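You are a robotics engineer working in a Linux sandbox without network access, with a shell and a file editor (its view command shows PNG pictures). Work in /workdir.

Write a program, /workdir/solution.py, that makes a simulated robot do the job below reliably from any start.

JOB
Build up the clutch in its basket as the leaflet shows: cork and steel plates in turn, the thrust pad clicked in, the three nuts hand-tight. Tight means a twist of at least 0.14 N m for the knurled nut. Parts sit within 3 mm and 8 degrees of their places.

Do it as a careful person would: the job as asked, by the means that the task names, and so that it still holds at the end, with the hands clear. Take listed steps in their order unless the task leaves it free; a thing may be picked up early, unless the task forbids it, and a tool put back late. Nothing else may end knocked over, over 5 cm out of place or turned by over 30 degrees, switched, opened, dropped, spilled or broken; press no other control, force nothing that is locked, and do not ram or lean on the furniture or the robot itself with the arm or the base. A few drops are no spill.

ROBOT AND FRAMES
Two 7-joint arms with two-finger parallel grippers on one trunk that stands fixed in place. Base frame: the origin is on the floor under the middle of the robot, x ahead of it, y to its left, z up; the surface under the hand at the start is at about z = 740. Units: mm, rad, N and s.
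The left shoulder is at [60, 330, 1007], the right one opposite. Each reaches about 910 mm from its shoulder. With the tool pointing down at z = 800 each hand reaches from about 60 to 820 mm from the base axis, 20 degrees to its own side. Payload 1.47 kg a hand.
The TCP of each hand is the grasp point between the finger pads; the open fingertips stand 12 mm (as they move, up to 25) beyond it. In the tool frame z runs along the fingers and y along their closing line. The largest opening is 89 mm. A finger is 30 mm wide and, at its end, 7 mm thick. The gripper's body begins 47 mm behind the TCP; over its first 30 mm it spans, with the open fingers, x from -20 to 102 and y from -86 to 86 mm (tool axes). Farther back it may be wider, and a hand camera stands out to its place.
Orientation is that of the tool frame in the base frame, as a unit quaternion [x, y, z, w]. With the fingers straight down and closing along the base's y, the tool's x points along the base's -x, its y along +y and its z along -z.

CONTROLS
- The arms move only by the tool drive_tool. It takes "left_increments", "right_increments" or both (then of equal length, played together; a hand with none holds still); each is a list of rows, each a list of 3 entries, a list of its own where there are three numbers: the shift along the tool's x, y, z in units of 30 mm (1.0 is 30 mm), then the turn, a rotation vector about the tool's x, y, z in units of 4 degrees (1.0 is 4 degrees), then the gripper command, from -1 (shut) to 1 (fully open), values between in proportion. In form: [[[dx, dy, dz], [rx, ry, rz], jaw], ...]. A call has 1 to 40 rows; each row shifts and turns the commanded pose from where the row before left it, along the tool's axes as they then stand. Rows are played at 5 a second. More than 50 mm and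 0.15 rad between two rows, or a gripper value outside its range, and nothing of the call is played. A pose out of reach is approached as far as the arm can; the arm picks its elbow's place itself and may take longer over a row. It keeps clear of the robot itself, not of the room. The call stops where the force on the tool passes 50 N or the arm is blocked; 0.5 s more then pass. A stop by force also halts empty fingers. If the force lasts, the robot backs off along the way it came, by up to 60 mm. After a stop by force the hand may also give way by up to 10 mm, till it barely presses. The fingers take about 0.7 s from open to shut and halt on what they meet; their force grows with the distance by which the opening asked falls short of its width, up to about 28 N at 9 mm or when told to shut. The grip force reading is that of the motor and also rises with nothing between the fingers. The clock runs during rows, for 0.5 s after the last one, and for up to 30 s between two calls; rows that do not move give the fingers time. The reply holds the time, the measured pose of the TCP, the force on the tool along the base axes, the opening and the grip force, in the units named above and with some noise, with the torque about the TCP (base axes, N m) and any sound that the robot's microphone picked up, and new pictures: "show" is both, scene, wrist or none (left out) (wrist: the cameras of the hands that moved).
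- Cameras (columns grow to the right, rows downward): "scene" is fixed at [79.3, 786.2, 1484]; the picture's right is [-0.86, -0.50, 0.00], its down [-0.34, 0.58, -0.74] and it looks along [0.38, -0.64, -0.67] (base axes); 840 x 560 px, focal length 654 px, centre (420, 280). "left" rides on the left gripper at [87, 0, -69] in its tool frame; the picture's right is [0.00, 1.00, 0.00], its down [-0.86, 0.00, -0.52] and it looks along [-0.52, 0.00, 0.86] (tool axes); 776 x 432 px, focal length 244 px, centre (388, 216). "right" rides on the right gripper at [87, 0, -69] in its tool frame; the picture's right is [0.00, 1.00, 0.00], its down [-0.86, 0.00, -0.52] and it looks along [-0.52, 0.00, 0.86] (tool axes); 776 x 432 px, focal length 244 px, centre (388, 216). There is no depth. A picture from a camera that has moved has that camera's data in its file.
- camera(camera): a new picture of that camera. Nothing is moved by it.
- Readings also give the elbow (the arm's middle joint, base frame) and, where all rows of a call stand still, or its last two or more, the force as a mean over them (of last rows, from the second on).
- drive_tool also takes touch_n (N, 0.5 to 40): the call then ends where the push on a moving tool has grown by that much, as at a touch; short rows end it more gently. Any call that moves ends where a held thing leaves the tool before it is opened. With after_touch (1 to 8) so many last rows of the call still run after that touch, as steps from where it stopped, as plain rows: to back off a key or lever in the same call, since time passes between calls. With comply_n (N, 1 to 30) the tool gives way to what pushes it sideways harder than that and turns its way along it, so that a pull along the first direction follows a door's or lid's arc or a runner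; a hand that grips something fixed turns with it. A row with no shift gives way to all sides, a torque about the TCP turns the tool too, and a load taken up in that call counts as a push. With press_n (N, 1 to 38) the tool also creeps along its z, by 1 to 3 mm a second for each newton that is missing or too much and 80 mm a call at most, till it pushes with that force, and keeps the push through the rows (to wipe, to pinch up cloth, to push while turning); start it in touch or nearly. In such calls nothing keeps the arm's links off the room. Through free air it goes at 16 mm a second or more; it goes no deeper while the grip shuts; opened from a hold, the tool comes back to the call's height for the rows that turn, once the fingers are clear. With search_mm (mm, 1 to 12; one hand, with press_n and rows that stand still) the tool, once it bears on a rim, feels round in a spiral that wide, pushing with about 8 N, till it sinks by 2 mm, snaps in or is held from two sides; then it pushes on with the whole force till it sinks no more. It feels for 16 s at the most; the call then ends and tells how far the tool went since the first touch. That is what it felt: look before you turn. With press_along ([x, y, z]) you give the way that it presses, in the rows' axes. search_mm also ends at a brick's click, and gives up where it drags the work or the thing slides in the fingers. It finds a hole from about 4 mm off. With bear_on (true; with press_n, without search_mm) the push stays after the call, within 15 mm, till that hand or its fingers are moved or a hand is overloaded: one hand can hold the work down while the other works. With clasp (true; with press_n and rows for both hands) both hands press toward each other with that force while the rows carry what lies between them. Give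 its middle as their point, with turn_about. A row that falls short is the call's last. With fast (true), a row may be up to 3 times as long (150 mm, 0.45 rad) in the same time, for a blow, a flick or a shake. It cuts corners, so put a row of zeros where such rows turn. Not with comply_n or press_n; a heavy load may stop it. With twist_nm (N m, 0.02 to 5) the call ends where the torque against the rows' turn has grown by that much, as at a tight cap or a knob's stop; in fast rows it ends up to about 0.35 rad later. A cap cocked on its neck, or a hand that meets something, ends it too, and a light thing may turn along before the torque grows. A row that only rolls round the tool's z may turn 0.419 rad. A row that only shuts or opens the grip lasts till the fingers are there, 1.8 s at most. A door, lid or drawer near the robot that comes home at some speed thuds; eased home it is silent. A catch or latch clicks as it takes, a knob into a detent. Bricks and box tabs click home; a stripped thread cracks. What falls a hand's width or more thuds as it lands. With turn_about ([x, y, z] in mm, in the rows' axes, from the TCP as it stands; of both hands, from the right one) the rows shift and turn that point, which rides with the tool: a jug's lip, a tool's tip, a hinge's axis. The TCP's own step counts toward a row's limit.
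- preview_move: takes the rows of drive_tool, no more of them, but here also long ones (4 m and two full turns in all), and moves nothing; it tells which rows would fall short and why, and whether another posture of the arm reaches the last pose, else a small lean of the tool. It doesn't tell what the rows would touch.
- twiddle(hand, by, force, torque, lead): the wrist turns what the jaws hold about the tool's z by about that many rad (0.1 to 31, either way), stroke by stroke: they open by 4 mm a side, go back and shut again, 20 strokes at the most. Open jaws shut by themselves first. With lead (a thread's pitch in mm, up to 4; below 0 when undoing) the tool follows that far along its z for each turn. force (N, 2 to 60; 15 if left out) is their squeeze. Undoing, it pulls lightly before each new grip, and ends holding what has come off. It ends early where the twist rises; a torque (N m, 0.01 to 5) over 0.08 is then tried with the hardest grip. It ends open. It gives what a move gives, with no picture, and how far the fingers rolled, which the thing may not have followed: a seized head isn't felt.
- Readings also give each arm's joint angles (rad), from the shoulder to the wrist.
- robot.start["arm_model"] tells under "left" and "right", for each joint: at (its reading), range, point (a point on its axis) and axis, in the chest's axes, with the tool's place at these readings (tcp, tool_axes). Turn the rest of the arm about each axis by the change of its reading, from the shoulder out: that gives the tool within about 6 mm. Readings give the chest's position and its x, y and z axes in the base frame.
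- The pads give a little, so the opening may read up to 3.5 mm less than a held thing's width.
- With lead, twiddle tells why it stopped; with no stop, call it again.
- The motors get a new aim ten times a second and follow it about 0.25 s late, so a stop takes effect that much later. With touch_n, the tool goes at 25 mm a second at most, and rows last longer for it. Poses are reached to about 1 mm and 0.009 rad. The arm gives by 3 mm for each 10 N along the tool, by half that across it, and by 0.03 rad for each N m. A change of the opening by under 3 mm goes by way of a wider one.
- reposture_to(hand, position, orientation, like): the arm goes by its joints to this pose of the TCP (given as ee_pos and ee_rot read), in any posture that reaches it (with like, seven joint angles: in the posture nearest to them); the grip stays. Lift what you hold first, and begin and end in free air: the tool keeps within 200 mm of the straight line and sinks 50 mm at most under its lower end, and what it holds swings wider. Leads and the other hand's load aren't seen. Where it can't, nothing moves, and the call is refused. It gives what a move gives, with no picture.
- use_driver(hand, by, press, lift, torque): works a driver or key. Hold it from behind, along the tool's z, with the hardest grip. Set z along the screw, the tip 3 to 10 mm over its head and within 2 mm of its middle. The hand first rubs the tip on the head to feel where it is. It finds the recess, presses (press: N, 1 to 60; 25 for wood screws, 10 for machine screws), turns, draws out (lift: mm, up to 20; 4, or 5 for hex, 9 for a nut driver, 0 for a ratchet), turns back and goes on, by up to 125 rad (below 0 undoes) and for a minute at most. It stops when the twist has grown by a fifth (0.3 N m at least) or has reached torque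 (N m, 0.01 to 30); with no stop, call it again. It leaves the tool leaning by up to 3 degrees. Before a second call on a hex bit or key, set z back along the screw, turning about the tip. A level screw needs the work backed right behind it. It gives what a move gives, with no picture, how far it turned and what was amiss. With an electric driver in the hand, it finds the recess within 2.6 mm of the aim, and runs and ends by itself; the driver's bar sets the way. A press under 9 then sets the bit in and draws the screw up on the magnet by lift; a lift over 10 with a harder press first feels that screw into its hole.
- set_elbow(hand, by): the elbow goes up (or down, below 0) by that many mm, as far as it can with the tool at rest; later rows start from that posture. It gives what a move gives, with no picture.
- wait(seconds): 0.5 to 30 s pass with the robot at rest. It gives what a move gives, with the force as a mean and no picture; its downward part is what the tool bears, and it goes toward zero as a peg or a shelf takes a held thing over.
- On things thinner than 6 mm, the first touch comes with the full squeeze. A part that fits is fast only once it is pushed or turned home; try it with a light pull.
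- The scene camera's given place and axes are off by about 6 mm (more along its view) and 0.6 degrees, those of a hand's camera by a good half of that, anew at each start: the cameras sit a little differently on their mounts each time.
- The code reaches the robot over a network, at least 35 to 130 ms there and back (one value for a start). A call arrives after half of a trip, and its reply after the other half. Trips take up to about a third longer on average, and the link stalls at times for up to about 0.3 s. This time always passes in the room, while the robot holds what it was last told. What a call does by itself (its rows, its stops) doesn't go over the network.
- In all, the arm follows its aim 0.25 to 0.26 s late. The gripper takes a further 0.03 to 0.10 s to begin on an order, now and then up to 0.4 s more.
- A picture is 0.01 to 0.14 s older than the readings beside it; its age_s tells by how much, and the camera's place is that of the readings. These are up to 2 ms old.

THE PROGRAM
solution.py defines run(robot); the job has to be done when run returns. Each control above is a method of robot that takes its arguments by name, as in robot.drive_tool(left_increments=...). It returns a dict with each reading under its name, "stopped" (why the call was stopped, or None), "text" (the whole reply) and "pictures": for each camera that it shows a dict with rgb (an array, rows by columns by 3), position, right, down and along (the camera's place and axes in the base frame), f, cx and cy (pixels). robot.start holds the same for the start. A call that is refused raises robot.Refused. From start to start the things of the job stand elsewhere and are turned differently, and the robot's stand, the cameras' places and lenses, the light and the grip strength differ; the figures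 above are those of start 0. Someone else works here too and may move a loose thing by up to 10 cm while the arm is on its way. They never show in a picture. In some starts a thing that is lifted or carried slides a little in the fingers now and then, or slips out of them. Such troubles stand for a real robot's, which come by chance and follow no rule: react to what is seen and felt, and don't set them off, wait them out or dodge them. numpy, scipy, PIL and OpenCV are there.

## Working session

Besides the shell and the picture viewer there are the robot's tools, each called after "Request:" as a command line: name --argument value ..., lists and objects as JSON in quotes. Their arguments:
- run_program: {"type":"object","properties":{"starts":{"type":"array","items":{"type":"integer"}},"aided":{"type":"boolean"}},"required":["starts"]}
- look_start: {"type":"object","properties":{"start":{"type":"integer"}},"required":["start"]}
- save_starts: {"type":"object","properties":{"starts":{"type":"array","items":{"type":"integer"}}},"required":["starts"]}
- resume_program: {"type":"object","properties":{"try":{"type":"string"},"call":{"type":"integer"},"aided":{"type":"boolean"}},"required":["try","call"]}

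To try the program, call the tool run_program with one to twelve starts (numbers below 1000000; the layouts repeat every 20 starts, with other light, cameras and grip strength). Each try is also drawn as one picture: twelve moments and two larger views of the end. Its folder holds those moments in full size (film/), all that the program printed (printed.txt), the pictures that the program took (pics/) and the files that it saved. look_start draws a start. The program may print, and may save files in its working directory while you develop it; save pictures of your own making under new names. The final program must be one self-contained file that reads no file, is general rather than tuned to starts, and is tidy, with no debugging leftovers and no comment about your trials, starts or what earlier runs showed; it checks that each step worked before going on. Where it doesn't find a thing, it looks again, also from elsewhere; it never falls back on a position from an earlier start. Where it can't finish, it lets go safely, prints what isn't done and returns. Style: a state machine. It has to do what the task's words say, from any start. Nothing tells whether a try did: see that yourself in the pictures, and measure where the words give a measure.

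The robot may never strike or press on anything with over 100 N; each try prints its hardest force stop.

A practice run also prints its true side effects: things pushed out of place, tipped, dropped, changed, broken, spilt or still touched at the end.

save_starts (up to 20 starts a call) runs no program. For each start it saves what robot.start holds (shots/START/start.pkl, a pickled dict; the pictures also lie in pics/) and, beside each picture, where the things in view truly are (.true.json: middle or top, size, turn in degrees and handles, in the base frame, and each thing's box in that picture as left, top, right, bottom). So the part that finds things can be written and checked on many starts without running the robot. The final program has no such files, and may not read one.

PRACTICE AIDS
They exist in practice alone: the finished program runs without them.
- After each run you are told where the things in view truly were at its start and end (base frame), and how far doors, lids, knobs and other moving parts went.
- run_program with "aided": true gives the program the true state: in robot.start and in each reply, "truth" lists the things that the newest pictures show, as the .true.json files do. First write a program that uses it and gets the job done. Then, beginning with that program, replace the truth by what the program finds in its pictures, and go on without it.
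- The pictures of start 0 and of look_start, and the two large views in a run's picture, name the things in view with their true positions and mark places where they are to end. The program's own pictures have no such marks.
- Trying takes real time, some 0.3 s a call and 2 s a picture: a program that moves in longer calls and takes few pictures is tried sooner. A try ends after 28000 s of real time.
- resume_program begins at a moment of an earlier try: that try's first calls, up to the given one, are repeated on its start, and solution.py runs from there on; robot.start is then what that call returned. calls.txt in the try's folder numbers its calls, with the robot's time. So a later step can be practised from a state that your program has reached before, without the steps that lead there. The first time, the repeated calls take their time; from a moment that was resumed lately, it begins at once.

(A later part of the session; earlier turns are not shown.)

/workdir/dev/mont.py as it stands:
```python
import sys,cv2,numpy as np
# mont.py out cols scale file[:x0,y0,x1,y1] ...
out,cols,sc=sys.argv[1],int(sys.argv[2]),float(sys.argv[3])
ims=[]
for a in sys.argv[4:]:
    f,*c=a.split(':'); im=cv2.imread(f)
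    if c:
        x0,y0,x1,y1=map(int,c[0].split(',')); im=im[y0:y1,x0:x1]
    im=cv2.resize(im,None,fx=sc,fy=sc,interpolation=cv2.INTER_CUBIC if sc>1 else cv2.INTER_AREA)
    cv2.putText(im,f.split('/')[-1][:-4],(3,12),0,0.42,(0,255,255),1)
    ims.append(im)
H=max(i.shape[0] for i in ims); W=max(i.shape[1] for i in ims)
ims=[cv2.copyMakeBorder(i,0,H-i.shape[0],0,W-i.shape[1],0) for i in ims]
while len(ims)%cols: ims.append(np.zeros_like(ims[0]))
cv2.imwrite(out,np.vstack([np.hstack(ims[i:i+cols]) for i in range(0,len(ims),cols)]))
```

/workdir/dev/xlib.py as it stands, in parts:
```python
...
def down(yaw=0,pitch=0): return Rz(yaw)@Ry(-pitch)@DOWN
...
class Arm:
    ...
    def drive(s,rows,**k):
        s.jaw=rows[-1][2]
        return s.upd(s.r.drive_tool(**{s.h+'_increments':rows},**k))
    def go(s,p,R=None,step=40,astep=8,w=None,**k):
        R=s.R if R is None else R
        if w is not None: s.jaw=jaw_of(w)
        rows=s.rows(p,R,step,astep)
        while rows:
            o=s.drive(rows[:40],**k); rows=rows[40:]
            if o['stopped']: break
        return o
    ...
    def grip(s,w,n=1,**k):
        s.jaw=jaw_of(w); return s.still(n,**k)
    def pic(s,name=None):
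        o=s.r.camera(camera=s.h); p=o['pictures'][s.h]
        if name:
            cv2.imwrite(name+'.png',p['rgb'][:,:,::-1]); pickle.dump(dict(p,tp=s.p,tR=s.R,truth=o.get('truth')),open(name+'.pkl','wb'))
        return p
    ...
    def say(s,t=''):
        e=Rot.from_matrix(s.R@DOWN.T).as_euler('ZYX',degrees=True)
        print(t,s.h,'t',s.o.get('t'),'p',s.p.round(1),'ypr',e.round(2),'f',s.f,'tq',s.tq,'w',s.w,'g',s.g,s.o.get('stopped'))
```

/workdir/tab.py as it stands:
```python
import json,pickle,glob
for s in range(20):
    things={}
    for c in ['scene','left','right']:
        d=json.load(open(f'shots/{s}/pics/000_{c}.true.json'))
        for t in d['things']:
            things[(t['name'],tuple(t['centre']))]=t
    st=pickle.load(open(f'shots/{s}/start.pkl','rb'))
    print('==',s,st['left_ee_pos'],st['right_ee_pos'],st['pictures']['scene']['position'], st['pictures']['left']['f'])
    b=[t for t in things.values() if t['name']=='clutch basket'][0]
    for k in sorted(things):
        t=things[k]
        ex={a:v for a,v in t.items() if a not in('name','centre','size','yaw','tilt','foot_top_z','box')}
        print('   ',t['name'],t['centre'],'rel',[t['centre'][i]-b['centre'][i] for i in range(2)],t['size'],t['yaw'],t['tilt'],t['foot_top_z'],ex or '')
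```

View /workdir/v/a.png

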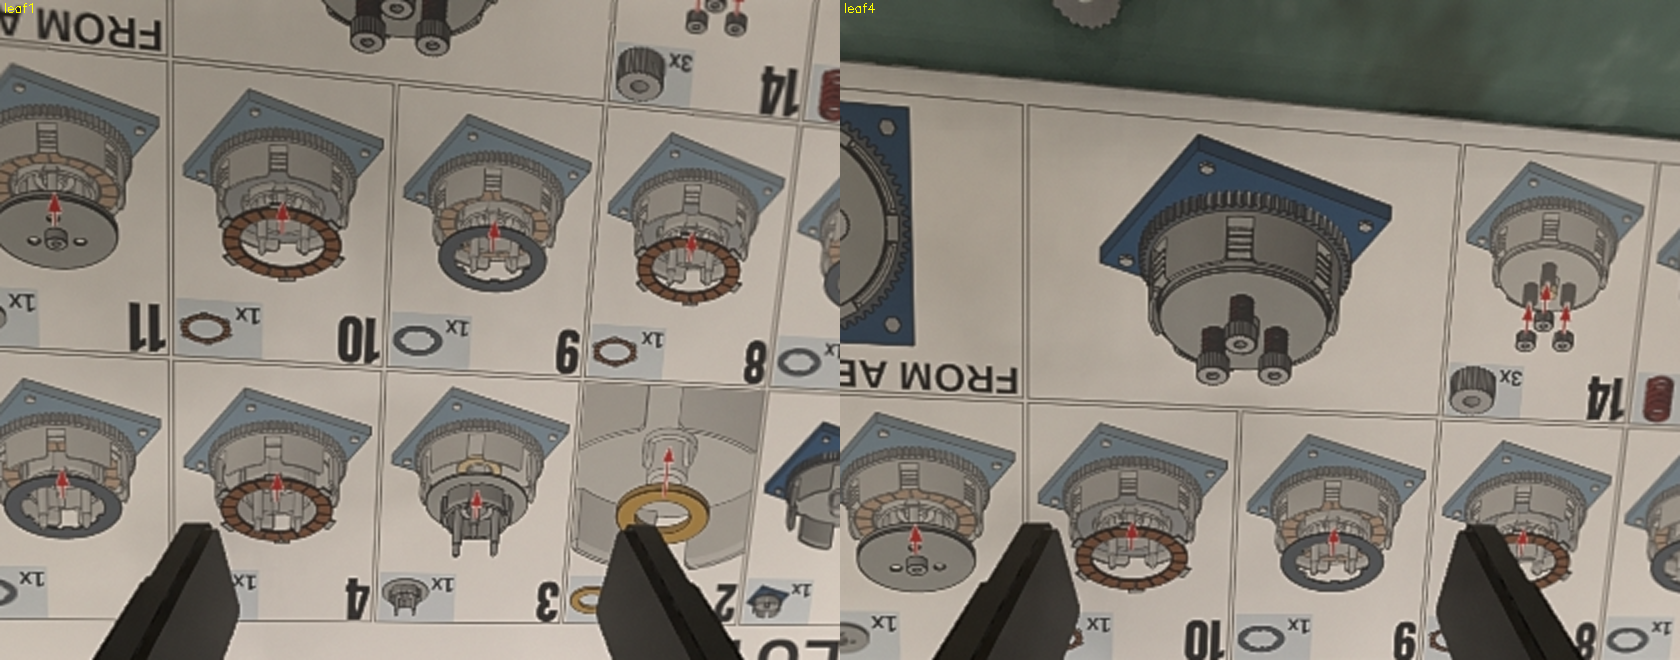

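View /workdir/v/b.png

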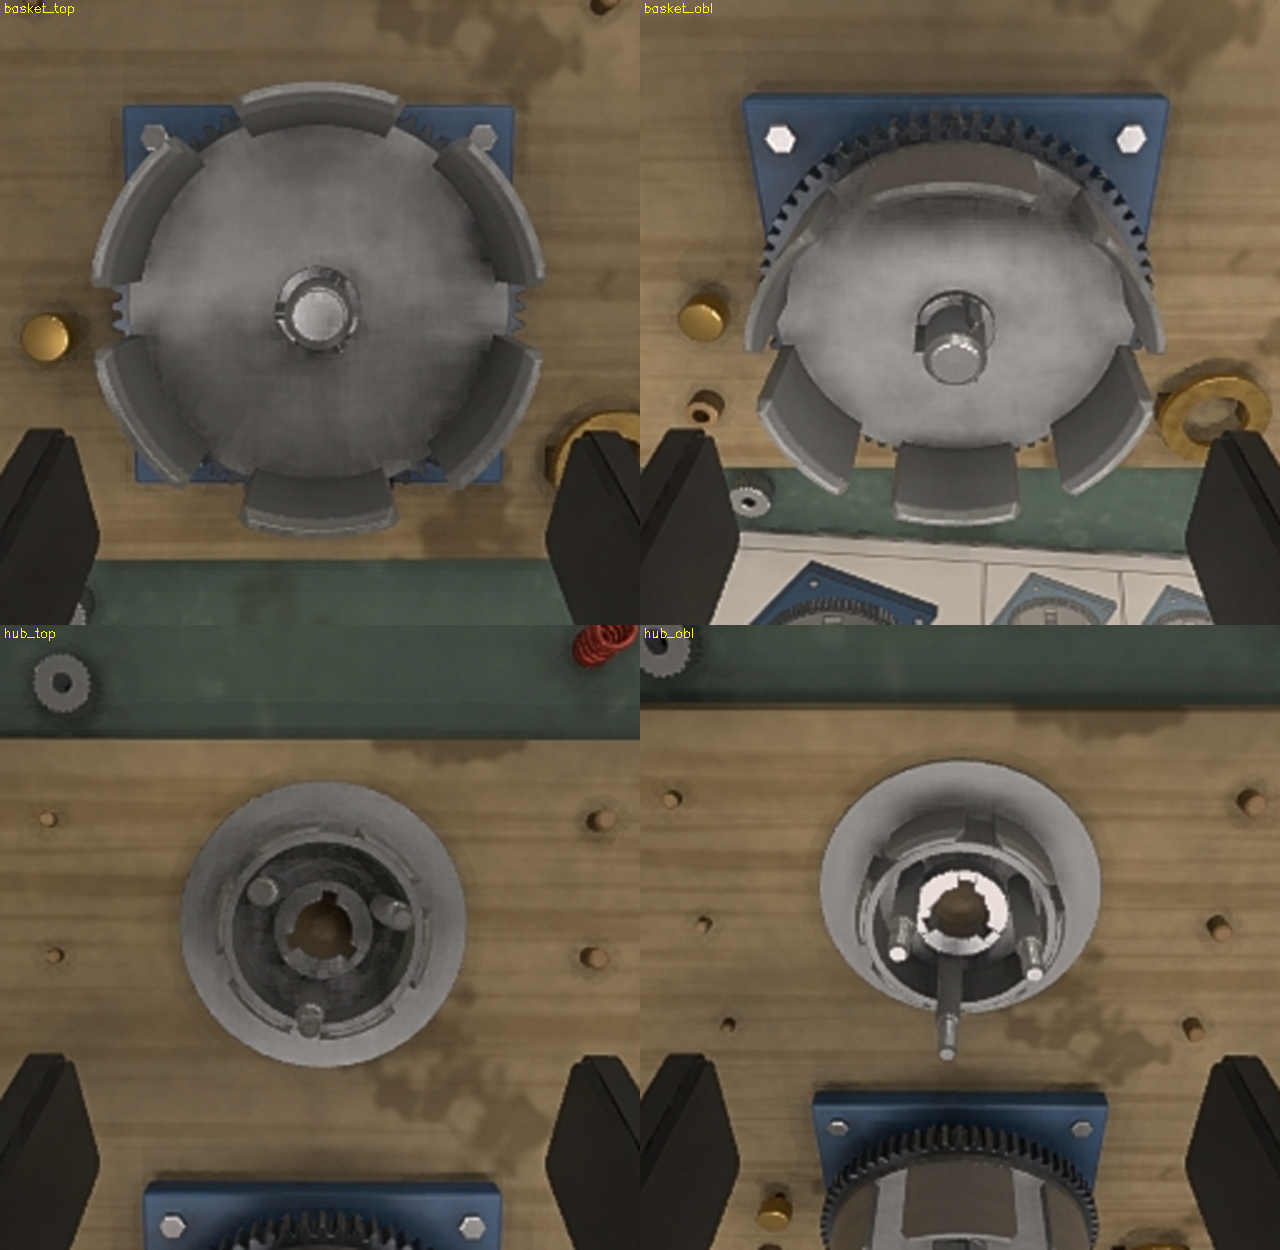

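```bash
cd /workdir/runs/003_start0; python3 ../../dev/mont.py ../../v/a.png 3 2.3 cork_top.png:270,100,506,330 steel_top.png:270,100,506,330 press_top.png:270,100,506,330 cork_obl.png:270,100,506,330 steel_obl.png:270,100,506,330 press_obl.png:270,100,506,330; python3 ../../dev/mont.py ../../v/b.png 3 4.5 washer_top.png:328,166,448,266 pad_top.png:328,166,448,266 nut_top.png:328,166,448,266 washer_obl.png:328,166,448,266 pad_obl.png:328,166,448,266 nut_obl.png:328,166,448,266 spring_obl.png:290,166,410,266 nut_obl.png:650,160,770,260  hub_obl.png:240,270,360,370; python3 ../../dev/mont.py ../../v/c.png 2 2 leaf3.png:180,0,600,330 leaf5.png:180,0,600,330 leaf2.png:180,0,600,330 leaf0.png:180,0,600,330
```

```text
(no output)
```

View /workdir/v/a.png

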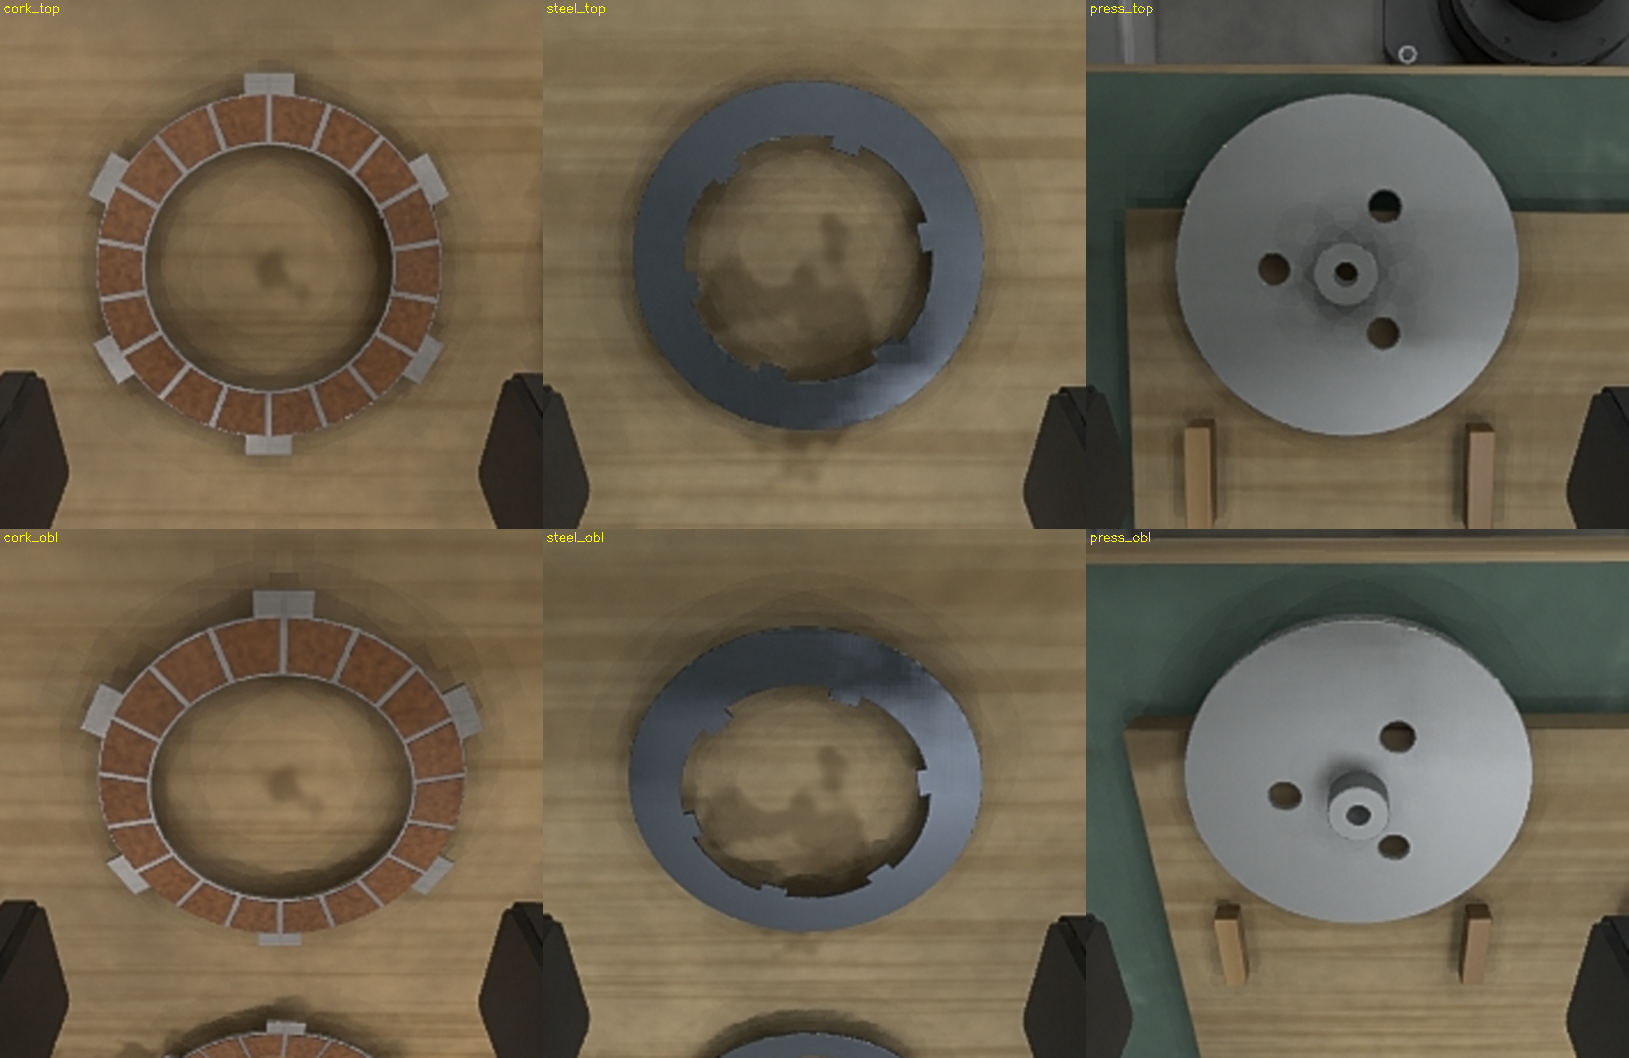

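View /workdir/v/b.png

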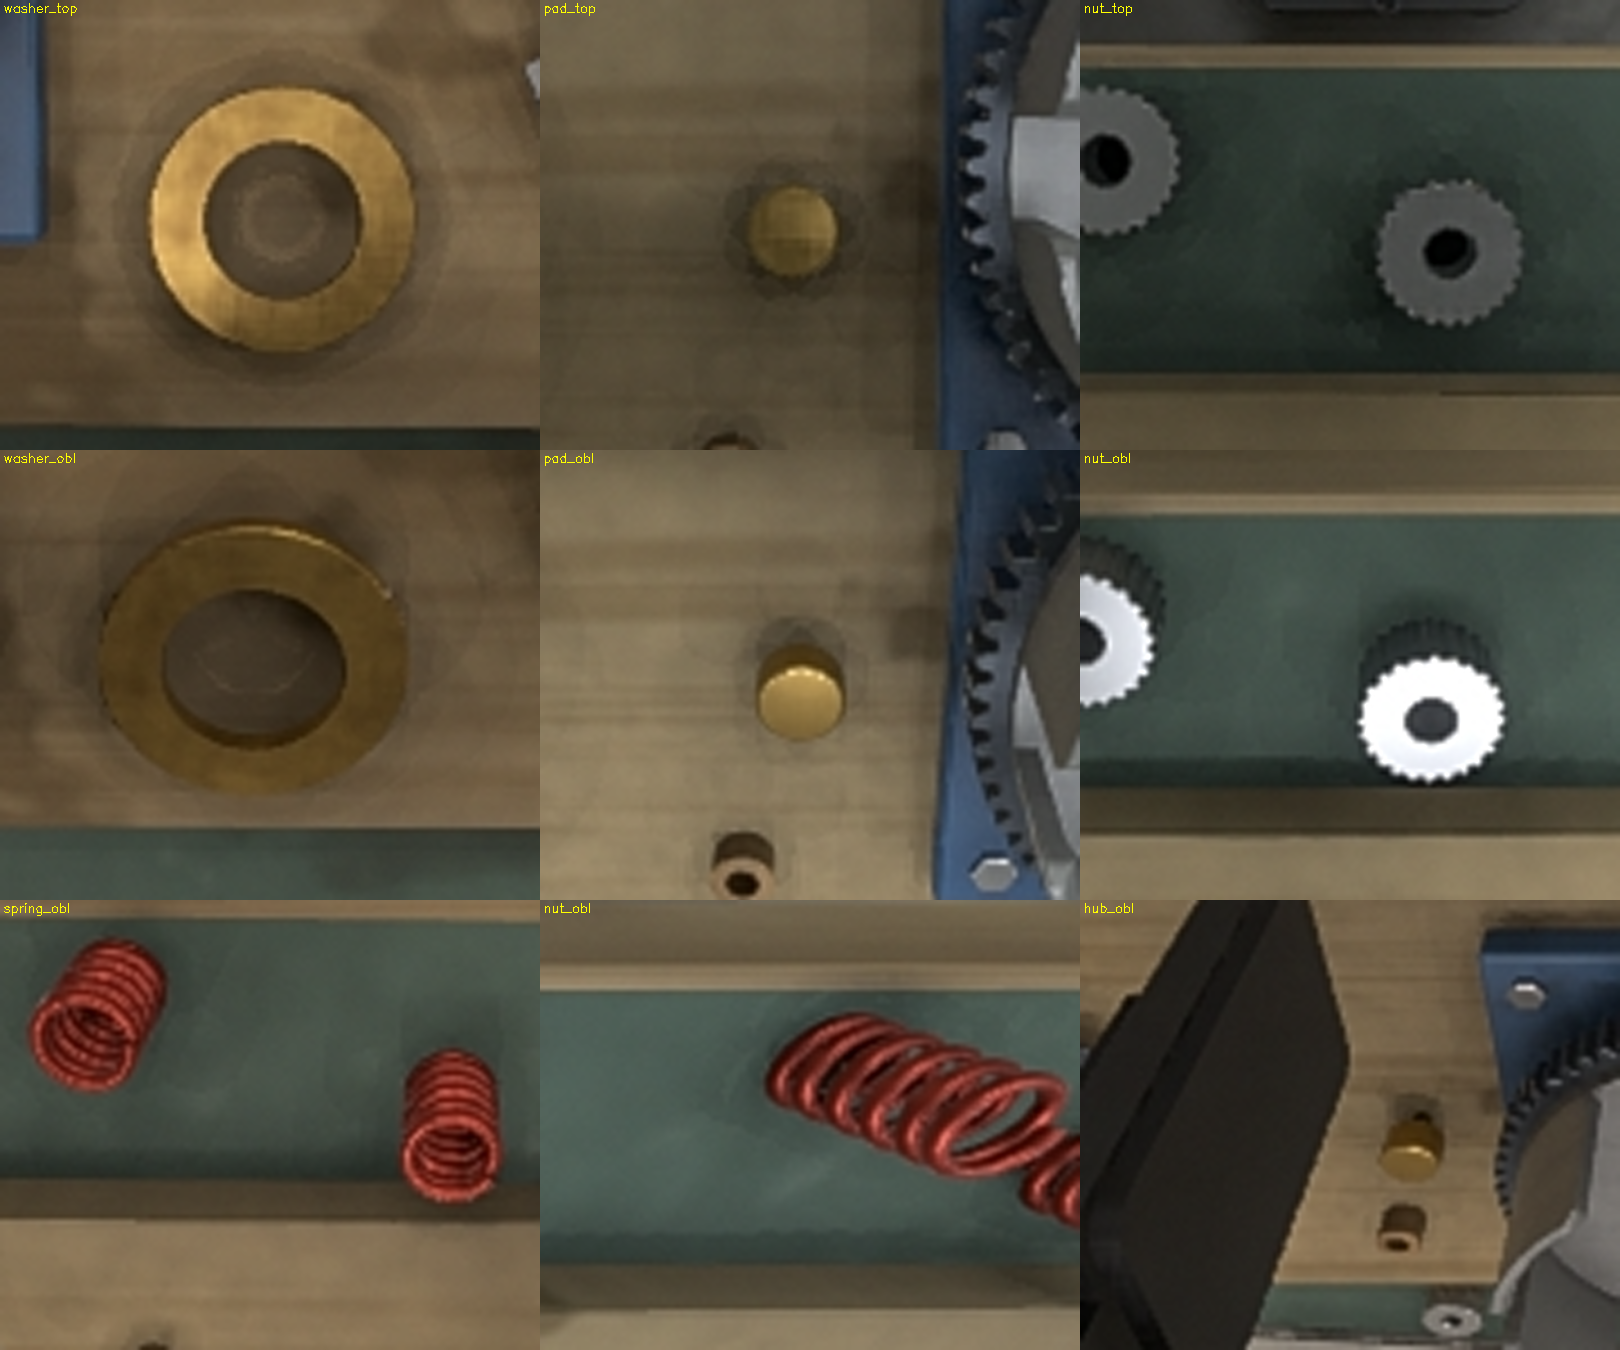

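View /workdir/v/c.png

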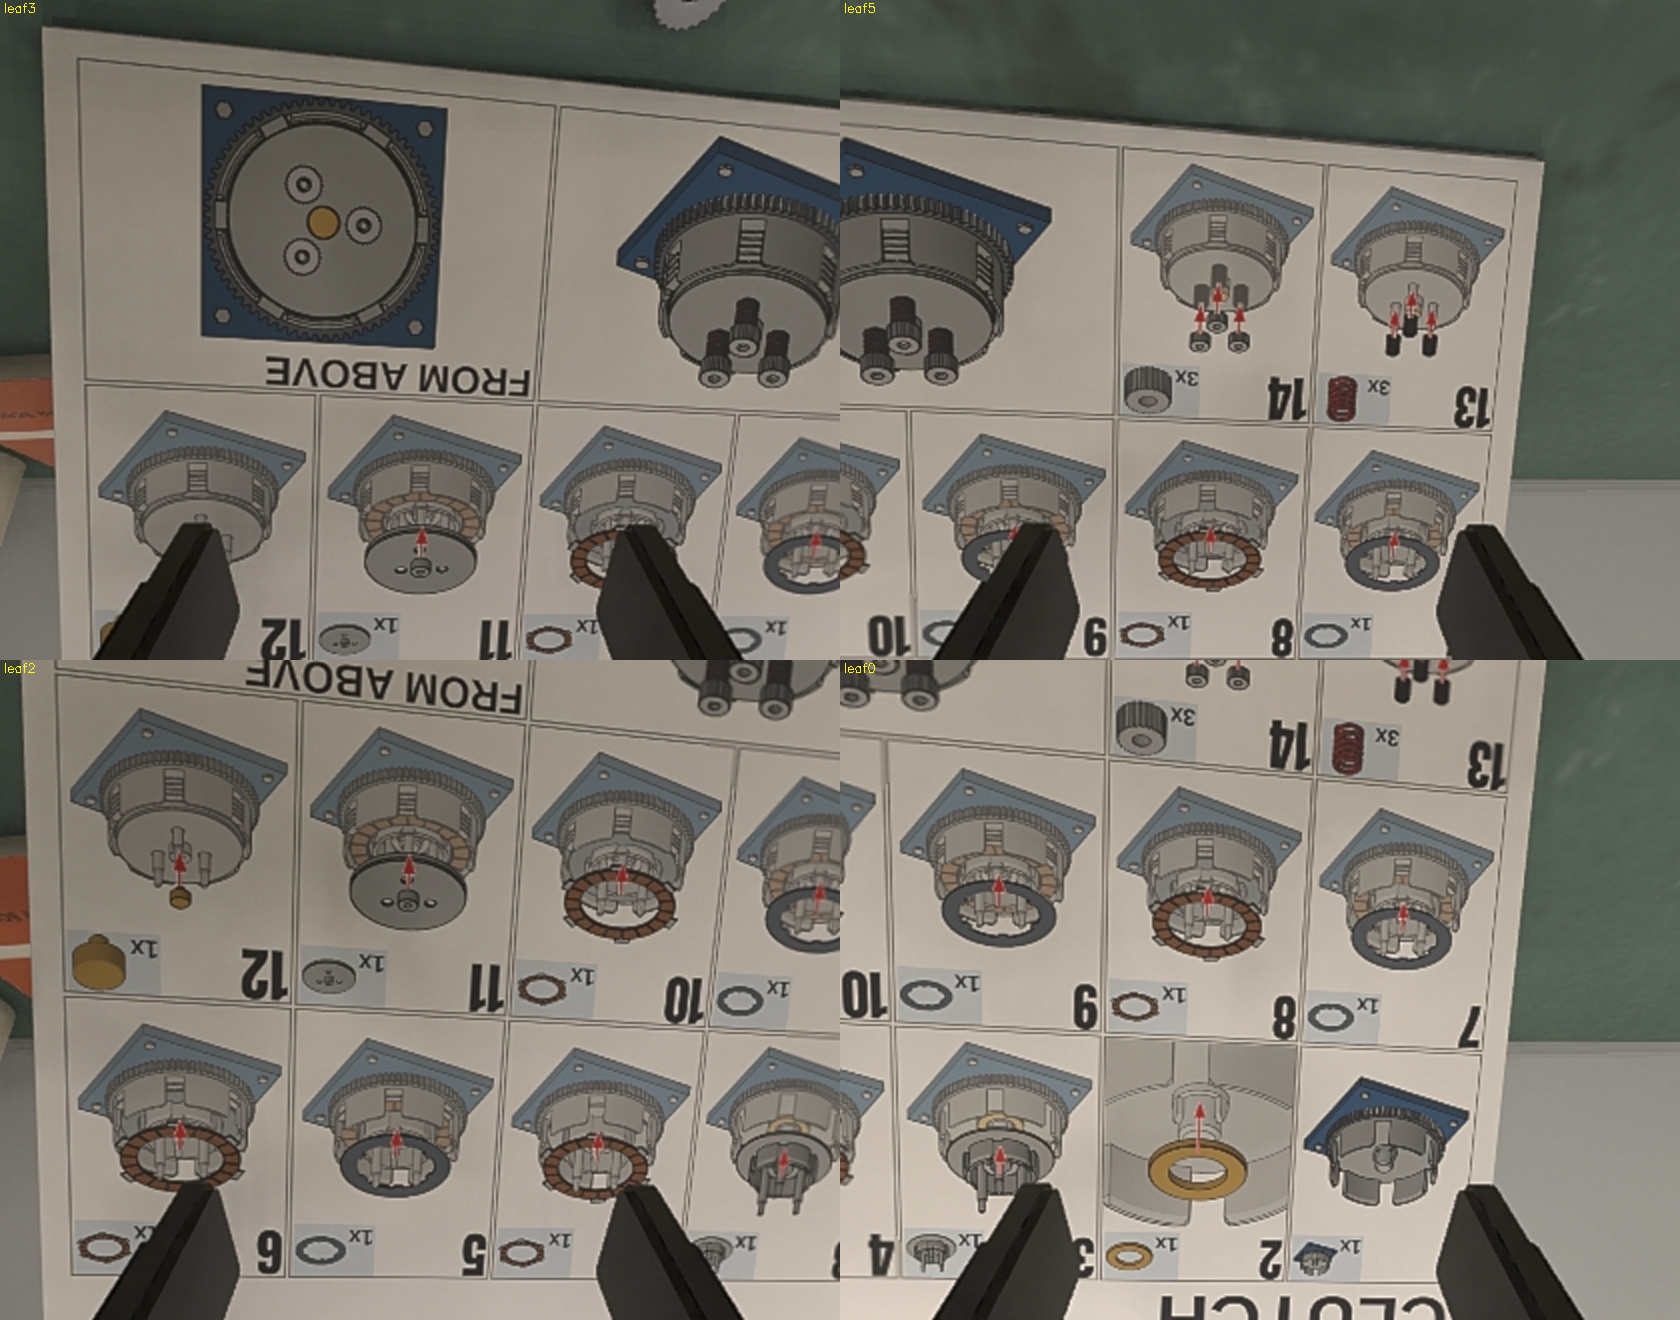

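```bash
cd /workdir/dev && cat > x2.py <<'E'
def run(robot):
    L=Arm(robot,'left'); R=Arm(robot,'right')
    # commanded pose tracking test
    cp=L.p.copy(); cR=L.R.copy()
    def cgo(p,Rn,**k):
        nonlocal cp,cR
        rows=L.rows(np.array(p,float),Rn,40,8,p0=cp,R0=cR)
        L.drive(rows,**k); cp=np.array(p,float); cR=Rn
        e=Rot.from_matrix(L.R@Rn.T).as_rotvec()
        print('err',(L.p-cp).round(1),np.degrees(e).round(2),L.o['stopped'],L.o['t'],L.q)
    for p,y in [([500,200,950],0),([400,100,900],0),([400,100,900],0),([400,100,900],0),([401,100,900],0),([402,100,900],0),([402,100.5,900],0),([402,101,900],0),([402,101,899],0),([550,70,900],0),([550,70,900],-45),([550,70,900],-90),([450,260,900],-90),([450,260,900],0)]:
        cgo(p,down(y))
    print(L.o['text'])
    for w in (89,60,30,14,0):
        L.grip(w); L.say('grip'); L.pic(f'fing{w}')
    L.grip(89)
    print(robot.preview_move(left_increments=[[[0,0,0],[0,0,10],1]]*8)['text'])
    print(robot.preview_move(left_increments=[[[0,0,0],[0,0,-10],1]]*8)['text'])
    R.go([380,-330,1064],down()); print(R.o['text'])
    o=robot.set_elbow(hand='right',by=60); print(o['text'])
E
cat xlib.py x2.py > ../solution.py
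```

```text
(no output)
```

Request:
run_program --starts '[0]' --aided true

```text
start 0: the program ran to its end; ended at 29 s after 29 calls; force stops 0; side effects: none; picture: runs/004_start0/film.png
truly, at the start (base frame, mm): clutch basket middle [550.0, 70.0, 784.0], turned -90.0 degrees; thrust washer middle [608.0, 170.0, 762.0], turned -90.0 degrees; clutch hub middle [398.0, 70.0, 781.0], turned -70.0 degrees; cork plate middle [415.0, 260.0, 761.0], turned -60.0 degrees; steel plate middle [415.0, -120.0, 761.0], turned -78.0 degrees; cork plate middle [565.0, 260.0, 761.0], turned -63.0 degrees; steel plate middle [565.0, -120.0, 761.0], turned -107.0 degrees; cork plate middle [415.0, 400.0, 761.0], turned -57.0 degrees; steel plate middle [565.0, -260.0, 761.0], turned -40.0 degrees; cork plate middle [565.0, 400.0, 761.0], turned -61.0 degrees; pressure plate middle [352.0, -258.0, 761.0], turned 90.0 degrees; clutch spring middle [319.0, 208.0, 750.0], turned 61.0 degrees; clutch spring middle [302.0, 162.0, 750.0], turned 92.0 degrees; clutch spring middle [684.0, 306.0, 750.0], turned -84.0 degrees; thrust pad middle [562.0, -18.0, 759.0], turned -122.0 degrees; knurled nut middle [668.0, -25.0, 745.0], turned 133.0 degrees
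truly, at the end (base frame, mm): clutch basket middle [550.0, 70.0, 784.0], turned -90.0 degrees; thrust washer middle [608.0, 170.0, 762.0], turned -90.0 degrees; clutch hub middle [398.0, 70.0, 781.0], turned -70.0 degrees; cork plate middle [415.0, 260.0, 761.0], turned -60.0 degrees; steel plate middle [415.0, -120.0, 761.0], turned -78.0 degrees; cork plate middle [565.0, 260.0, 761.0], turned -63.0 degrees; steel plate middle [565.0, -120.0, 761.0], turned -107.0 degrees; cork plate middle [415.0, 400.0, 761.0], turned -57.0 degrees; steel plate middle [565.0, -260.0, 761.0], turned -40.0 degrees; cork plate middle [565.0, 400.0, 761.0], turned -61.0 degrees; pressure plate middle [352.0, -258.0, 761.0], turned 90.0 degrees; clutch spring middle [319.0, 208.0, 750.0], turned 61.0 degrees; clutch spring middle [302.0, 162.0, 750.0], turned 92.0 degrees; clutch spring middle [684.0, 306.0, 750.0], turned -84.0 degrees; thrust pad middle [562.0, -18.0, 759.0], turned -122.0 degrees; knurled nut middle [668.0, -25.0, 745.0], turned 133.0 degrees
.  ] w 30.2 g 0.1 None
grip left t 22.7 p [379.8 201.3 900.3] ypr [24.49 -0.14  0.09] f [0.1 0.2 0.5] tq [ 0.01  0.   -0.01] w 14.1 g 0.0 None
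grip left t 23.8 p [379.8 201.2 900.3] ypr [24.37 -0.14  0.09] f [-0.3  0.  -0.2] tq [-0.01  0.01 -0.01] w 0.1 g 22.9 None
left hand would fall short: row 3, 4, 5, 6, 7, 8 (row 3: joint 2, 7 at its end (1 is at the shoulder); short by 1.0 mm and 0.262 rad; another posture of the arm reaches the last pose)
left hand would fall short: row 8 (row 8: joint 3, 7 at its end (1 is at the shoulder); short by 1.0 mm and 0.209 rad; another posture of the arm reaches the last pose)
t: 27.4
left_ee_pos: [379.7, 201.2, 900.3]
left_ee_rot: [-0.212, 0.977, 0.001, 0.001]
left_wrist_force: [-0.7, 0.1, 0.7]
left_ft_torque: [0.04, -0.04, 0.0]
left_gripper_width: 89.1
left_grip_force: 0.1
left_joint angles: [-1.162, 1.518, 1.998, 2.456, -1.201, 1.796, -1.368]
left_elbow: [219.9, 578.4, 1040.7]
right_ee_pos: [398.8, -244.4, 1064.6]
right_ee_rot: [-0.001, 1.0, -0.002, 0.001]
right_wrist_force: [0.2, 0.2, -0.1]
right_ft_torque: [-0.01, 0.03, -0.02]
right_gripper_width: 88.8
right_grip_force: 0.0
right_joint angles: [1.26, -0.656, -0.731, 2.162, -0.424, 1.508, -2.473]
right_elbow: [44.8, -481.9, 1263.4]
right joints allow a turn about the tool's z of: [6.109, -1.396]
the right forearm leant on something, up to 49 N
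chest position: [-0.1, -0.0, 1006.9]
chest axes: [[1.0, 0.0, 0.0], [0.0, 1.0, -0.0001], [0.0, 0.0001, 1.0]]
hardest press of base, trunk or arm so far: 34 N
stops so far: 1
stopped in row 2 (right hand): the arm was blocked (forearm on something outside); the commanded pose is now the measured one
t: 28.8
left_ee_pos: [379.8, 201.2, 900.3]
left_ee_rot: [-0.212, 0.977, 0.001, 0.001]
left_wrist_force: [0.2, -0.3, 0.6]
left_ft_torque: [-0.02, -0.02, 0.02]
left_gripper_width: 89.1
left_grip_force: 0.0
left_joint angles: [-1.162, 1.518, 1.998, 2.456, -1.201, 1.796, -1.368]
left_elbow: [220.5, 578.5, 1045.1]
right_ee_pos: [398.8, -244.3, 1064.4]
right_ee_rot: [-0.002, 1.0, -0.002, 0.001]
right_wrist_force: [0.6, -0.3, 0.3]
right_ft_torque: [0.0, 0.0, -0.01]
right_gripper_width: 88.8
right_grip_force: 0.1
right_joint angles: [0.784, -0.49, -0.415, 2.18, -0.197, 1.419, -2.7]
right_elbow: [7.5, -412.2, 1288.9]
right hand out of reach, approached as far as the arm can: row 1
chest position: [-0.1, -0.0, 1006.9]
chest axes: [[1.0, 0.0, 0.0], [0.0, 1.0, 0.0], [0.0, 0.0, 1.0]]
hardest press of base, trunk or arm so far: 34 N
stops so far: 1
```

Request:
save_starts --starts '[20,21,27,30,35,48]'

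```text
shots/20: start.pkl, pics/000_scene.true.json, pics/000_right.true.json, pics/000_left.true.json
shots/21: start.pkl, pics/000_scene.true.json, pics/000_right.true.json, pics/000_left.true.json
shots/27: start.pkl, pics/000_scene.true.json, pics/000_right.true.json, pics/000_left.true.json
shots/30: start.pkl, pics/000_scene.true.json, pics/000_right.true.json, pics/000_left.true.json
shots/35: start.pkl, pics/000_scene.true.json, pics/000_right.true.json, pics/000_left.true.json
shots/48: start.pkl, pics/000_scene.true.json, pics/000_right.true.json, pics/000_left.true.json
```

```bash
cd /workdir; head -42 runs/004_start0/printed.txt | cut -c1-200; sed -i 's/for s in range(20)/import sys\nfor s in map(int,sys.argv[1:])/' tab.py; python3 tab.py 0 20 1 21 7 27 15 35| grep -v -e 'cork plate' -e 'steel plate' -e washer | sed -e 's/\.0//g' | cut -c1-100
```

```text
err [0.  2.2 0.6] [0.   0.23 0.11] None 1.2 [0.625, -0.019, -0.34, 2.11, -0.005, 1.052, -2.852]
err [-0.3  1.5  0.9] [ 0.11 -0.11  0.11] None 2.6 [0.754, -0.115, -0.159, 2.368, -0.026, 0.887, -2.527]
err [0.1 1.8 1. ] [0.   0.   0.11] None 3.5 [0.754, -0.115, -0.161, 2.368, -0.024, 0.887, -2.531]
err [0.1 1.8 0.9] [0. 0. 0.] None 4.3 [0.754, -0.115, -0.161, 2.368, -0.024, 0.887, -2.531]
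err [0.4 1.5 1. ] [0.   0.   0.11] None 5.1 [0.752, -0.11, -0.161, 2.363, -0.023, 0.888, -2.532]
err [0.9 1.4 0.9] [0.   0.   0.11] None 6.0 [0.752, -0.106, -0.162, 2.358, -0.023, 0.888, -2.534]
err [0.9 0.8 1. ] [0. 0. 0.] None 6.8 [0.752, -0.106, -0.162, 2.358, -0.023, 0.888, -2.534]
err [ 0.2  0.9 -0.2] [0.   0.   0.11] None 7.6 [0.752, -0.106, -0.162, 2.363, -0.023, 0.885, -2.536]
err [0.2 0.8 0.8] [0. 0. 0.] None 8.4 [0.752, -0.106, -0.162, 2.363, -0.023, 0.885, -2.536]
err [ 1.1 -1.1 -0.2] [0.   0.11 0.  ] None 9.9 [0.648, 0.354, -0.182, 1.784, 0.075, 1.012, -2.704]
err [-0.3 -0.6  0.2] [ 0.    0.   -0.03] None 11.7 [-0.384, 0.599, 1.063, 1.765, -0.576, 1.129, -3.061]
err [-0.1 -0.2  0.6] [-0.16 -0.   24.59] None 13.3 [-0.485, 1.518, 1.881, 1.688, -1.478, 1.869, -3.058]
err [-70.5 -59.8   0.3] [-0.25 -0.25 24.59] None 15.1 [-1.073, 1.703, 2.046, 2.449, -1.283, 1.969, -2.883]
err [-70.3 -58.7   0.1] [ 0.12 -0.12 24.6 ] None 18.1 [-1.164, 1.518, 1.997, 2.457, -1.201, 1.796, -1.365]
t: 18.1
left_ee_pos: [379.7, 201.3, 900.1]
left_ee_rot: [-0.213, 0.977, 0.001, 0.001]
left_wrist_force: [0.0, -0.7, -0.5]
left_ft_torque: [0.04, 0.0, 0.0]
left_gripper_width: 88.9
left_grip_force: 0.0
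left_joint angles: [-1.164, 1.518, 1.997, 2.457, -1.201, 1.796, -1.365]
left_elbow: [219.9, 578.4, 1040.7]
right_ee_pos: [403.6, -226.4, 1064.7]
right_ee_rot: [0.0, 1.0, 0.0, 0.0]
right_wrist_force: [0.3, -0.1, 1.2]
right_ft_torque: [-0.01, 0.0, 0.01]
right_gripper_width: 88.8
right_grip_force: 0.1
right_joint angles: [1.346, -0.641, -0.771, 2.136, -0.431, 1.503, -2.426]
right_elbow: [64.1, -480.7, 1264.4]
left joints allow a turn about the tool's z of: [1.745, -5.236]
chest position: [-0.1, -0.0, 1006.9]
chest axes: [[1.0, 0.0, 0.0], [0.0, 1.0, 0.0], [0.0, 0.0, 1.0]]
grip left t 19.0 p [379.8 201.3 900.3] ypr [24.49 -0.14  0.09] f [-0.2 -0.2  0.6] tq [0.01 0.02 0.02] w 88.9 g 0.1 None
grip left t 20.4 p [379.8 201.3 900.3] ypr [24.49 -0.14  0.09] f [-0.8 -0.9  0.2] tq [0.01 0.   0.  ] w 60.0 g 0.1 None
grip left t 21.5 p [379.8 201.3 900.3] ypr [24.49 -0.14  0.09] f [ 0.3 -0.3 -0.9] tq [-0.02 -0.01  0.  ] w 30.2 g 0.1 None
grip left t 22.7 p [379.8 201.3 900.3] ypr [24.49 -0.14  0.09] f [0.1 0.2 0.5] tq [ 0.01  0.   -0.01] w 14.1 g 0.0 None
grip left t 23.8 p [379.8 201.2 900.3] ypr [24.37 -0.14  0.09] f [-0.3  0.  -0.2] tq [-0.01  0.01 -0.01] w 0.1 g 22.9 None
left hand would fall short: row 3, 4, 5, 6, 7, 8 (row 3: joint 2, 7 at its end (1 is at the shoulder); short by 1.0 mm and 0.262 rad; another posture of the arm reaches the last pose)
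left hand would fall short: row 8 (row 8: joint 3, 7 at its end (1 is at the shoulder); short by 1.0 mm and 0.209 rad; another posture of the arm reaches the last pose)
t: 27.4
== 0 [435.1, 157.9, 1034] [403.8, -226.1, 1064.7] [  79.3  786.2 1484. ] 243.7
    clutch basket [550, 70, 784] rel [0, 0] [124, 124, 64] -90 0 [752, 816] 
    clutch hub [398, 70, 781] rel [-152, 0] [98, 98, 58] -70 0 [752, 810] 
    clutch spring [302, 162, 750] rel [-248, 92] [14, 14, 20] 92 0 [740, 760] 
    clutch spring [319, 208, 750] rel [-231, 138] [14, 14, 20] 61 0 [740, 760] 
    clutch spring [684, 306, 750] rel [134, 236] [14, 14, 20] -84 0 [740, 760] 
    knurled nut [668, -25, 745] rel [118, -95] [19, 19, 11] 133 180 [740, 751] 
    pressure plate [352, -258, 761] rel [-198, -328] [98, 98, 18] 90 0 [752, 770] 
    thrust pad [562, -18, 759] rel [12, -88] [16, 16, 15] -122 0 [752, 767] 
== 20 [377.6, 103.9, 1084.4] [412.8, -209.5, 1059.5] [ 315.5  746.1 1600.7] 243.7
    clutch basket [550, 70, 784] rel [0, 0] [124, 124, 64] -90 0 [752, 816] 
    clutch hub [398, 70, 781] rel [-152, 0] [98, 98, 58] -70 0 [752, 810] 
    clutch spring [302, 162, 750] rel [-248, 92] [14, 14, 20] 92 0 [740, 760] 
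    clutch spring [319, 208, 750] rel [-231, 138] [14, 14, 20] 61 0 [740, 760] 
    clutch spring [684, 306, 750] rel [134, 236] [14, 14, 20] -84 0 [740, 760] 
    knurled nut [668, -25, 745] rel [118, -95] [19, 19, 11] 133 180 [740, 751] 
    pressure plate [352, -258, 761] rel [-198, -328] [98, 98, 18] 90 0 [752, 770] 
    thrust pad [562, -18, 759] rel [12, -88] [16, 16, 15] -122 0 [752, 767] 
== 1 [341.7, 191.3, 1112.9] [381, -90.7, 1083.3] [   1.7  926.4 1177.9] 243.7
    clutch basket [450, 120, 784] rel [0, 0] [124, 124, 64] -90 0 [752, 816] 
    clutch hub [245, 158, 781] rel [-205, 38] [98, 98, 58] -26 0 [752, 810] 
    clutch spring [205, 70, 750] rel [-245, -50] [14, 14, 20] 149 0 [740, 760] 
    clutch spring [205, 422, 750] rel [-245, 302] [14, 14, 20] 179 0 [740, 760] 
    clutch spring [347, 64, 762] rel [-103, -56] [14, 14, 20] 53 0 [752, 772] 
    knurled nut [204, -28, 745] rel [-246, -148] [19, 19, 11] 141 0 [740, 751] 
    pressure plate [247, -271, 758] rel [-203, -391] [98, 98, 18] 69 10 [738, 777] 
    thrust pad [574, 15, 747] rel [124, -105] [16, 16, 15] -129 180 [740, 755] 
== 21 [420.4, 266.4, 1052.2] [450.3, -107.6, 1032.5] [ 104.1  111.9 1829.2] 243.7
    clutch basket [450, 120, 784] rel [0, 0] [124, 124, 64] -90 0 [752, 816] 
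    clutch hub [245, 158, 781] rel [-205, 38] [98, 98, 58] -26 0 [752, 810] 
    clutch spring [205, 70, 750] rel [-245, -50] [14, 14, 20] 149 0 [740, 760] 
    clutch spring [205, 422, 750] rel [-245, 302] [14, 14, 20] 179 0 [740, 760] 
    clutch spring [347, 64, 762] rel [-103, -56] [14, 14, 20] 53 0 [752, 772] 
    knurled nut [204, -28, 745] rel [-246, -148] [19, 19, 11] 141 0 [740, 751] 
    pressure plate [247, -271, 758] rel [-203, -391] [98, 98, 18] 69 10 [738, 777] 
    thrust pad [574, 15, 747] rel [124, -105] [16, 16, 15] -129 180 [740, 755] 
== 7 [382.6, 83.4, 1090.9] [342.8, -189.2, 1110.8] [ -30.6  713.7 1450.6] 243.7
    clutch basket [500, 70, 784] rel [0, 0] [124, 124, 64] -90 0 [752, 816] 
    clutch hub [327, 44, 781] rel [-173, -26] [98, 98, 58] 169 0 [752, 810] 
    clutch spring [445, 157, 762] rel [-55, 87] [14, 14, 20] 171 0 [752, 772] 
    clutch spring [489, 162, 762] rel [-11, 92] [14, 14, 20] -152 0 [752, 772] 
    clutch spring [603, 12, 750] rel [103, -58] [14, 14, 20] 22 0 [740, 760] 
    knurled nut [265, -74, 750] rel [-235, -144] [19, 19, 11] -82 90 [736, 763] 
    pressure plate [370, -279, 763] rel [-130, -349] [98, 98, 18] 96 2 [752, 774] 
    thrust pad [632, -127, 751] rel [132, -197] [16, 16, 15] -170 136 [739, 763] 
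== 27 [447.6, 118.3, 1022.3] [571.3, -310.3, 1006.4] [  36.7  805.2 1381.2] 243.7
    clutch basket [500, 70, 784] rel [0, 0] [124, 124, 64] -90 0 [752, 816] 
    clutch hub [327, 44, 781] rel [-173, -26] [98, 98, 58] 169 0 [752, 810] 
    clutch spring [445, 157, 762] rel [-55, 87] [14, 14, 20] 171 0 [752, 772] 
    clutch spring [489, 162, 762] rel [-11, 92] [14, 14, 20] -152 0 [752, 772] 
    clutch spring [603, 12, 750] rel [103, -58] [14, 14, 20] 22 0 [740, 760] 
    knurled nut [265, -74, 750] rel [-235, -144] [19, 19, 11] -82 90 [736, 763] 
    pressure plate [370, -279, 763] rel [-130, -349] [98, 98, 18] 96 2 [752, 774] 
    thrust pad [632, -127, 751] rel [132, -197] [16, 16, 15] -170 136 [739, 763] 
== 15 [447.1, 119.4, 1015.1] [395.3, -240.8, 1092.5] [-101.4  -26.4 1791.2] 243.7
    clutch basket [458, 75, 784] rel [0, 0] [124, 124, 64] -90 0 [752, 816] 
    clutch hub [306, 75, 781] rel [-152, 0] [98, 98, 58] -70 0 [752, 810] 
    clutch spring [223, -3, 747] rel [-235, -78] [14, 14, 20] -110 90 [738, 755] 
    knurled nut [234, -80, 751] rel [-224, -155] [19, 19, 11] -161 51 [738, 763] 
    knurled nut [256, -221, 757] rel [-202, -296] [19, 19, 11] 54 0 [752, 763] 
    knurled nut [270, -17, 757] rel [-188, -92] [19, 19, 11] -90 0 [752, 763] 
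    pressure plate [261, -333, 757] rel [-197, -408] [98, 98, 18] 138 10 [737, 777] 
    thrust pad [428, 158, 759] rel [-30, 83] [16, 16, 15] -2 0 [752, 767] 
== 35 [460.3, 48.4, 1004] [393.7, -243.1, 1112.9] [  77.2  813.8 1421.4] 243.7
    clutch basket [458, 75, 784] rel [0, 0] [124, 124, 64] -90 0 [752, 816] 
    clutch hub [306, 75, 781] rel [-152, 0] [98, 98, 58] -70 0 [752, 810] 
    clutch spring [198, 8, 750] rel [-260, -67] [14, 14, 20] 111 0 [740, 760] 
    clutch spring [207, 288, 750] rel [-251, 213] [14, 14, 20] -165 0 [740, 760] 
    clutch spring [223, -3, 747] rel [-235, -78] [14, 14, 20] -110 90 [738, 755] 
    knurled nut [270, -17, 757] rel [-188, -92] [19, 19, 11] -90 0 [752, 763] 
    pressure plate [261, -333, 757] rel [-197, -408] [98, 98, 18] 138 10 [737, 777] 
    thrust pad [428, 158, 759] rel [-30, 83] [16, 16, 15] -2 0 [752, 767] 
```

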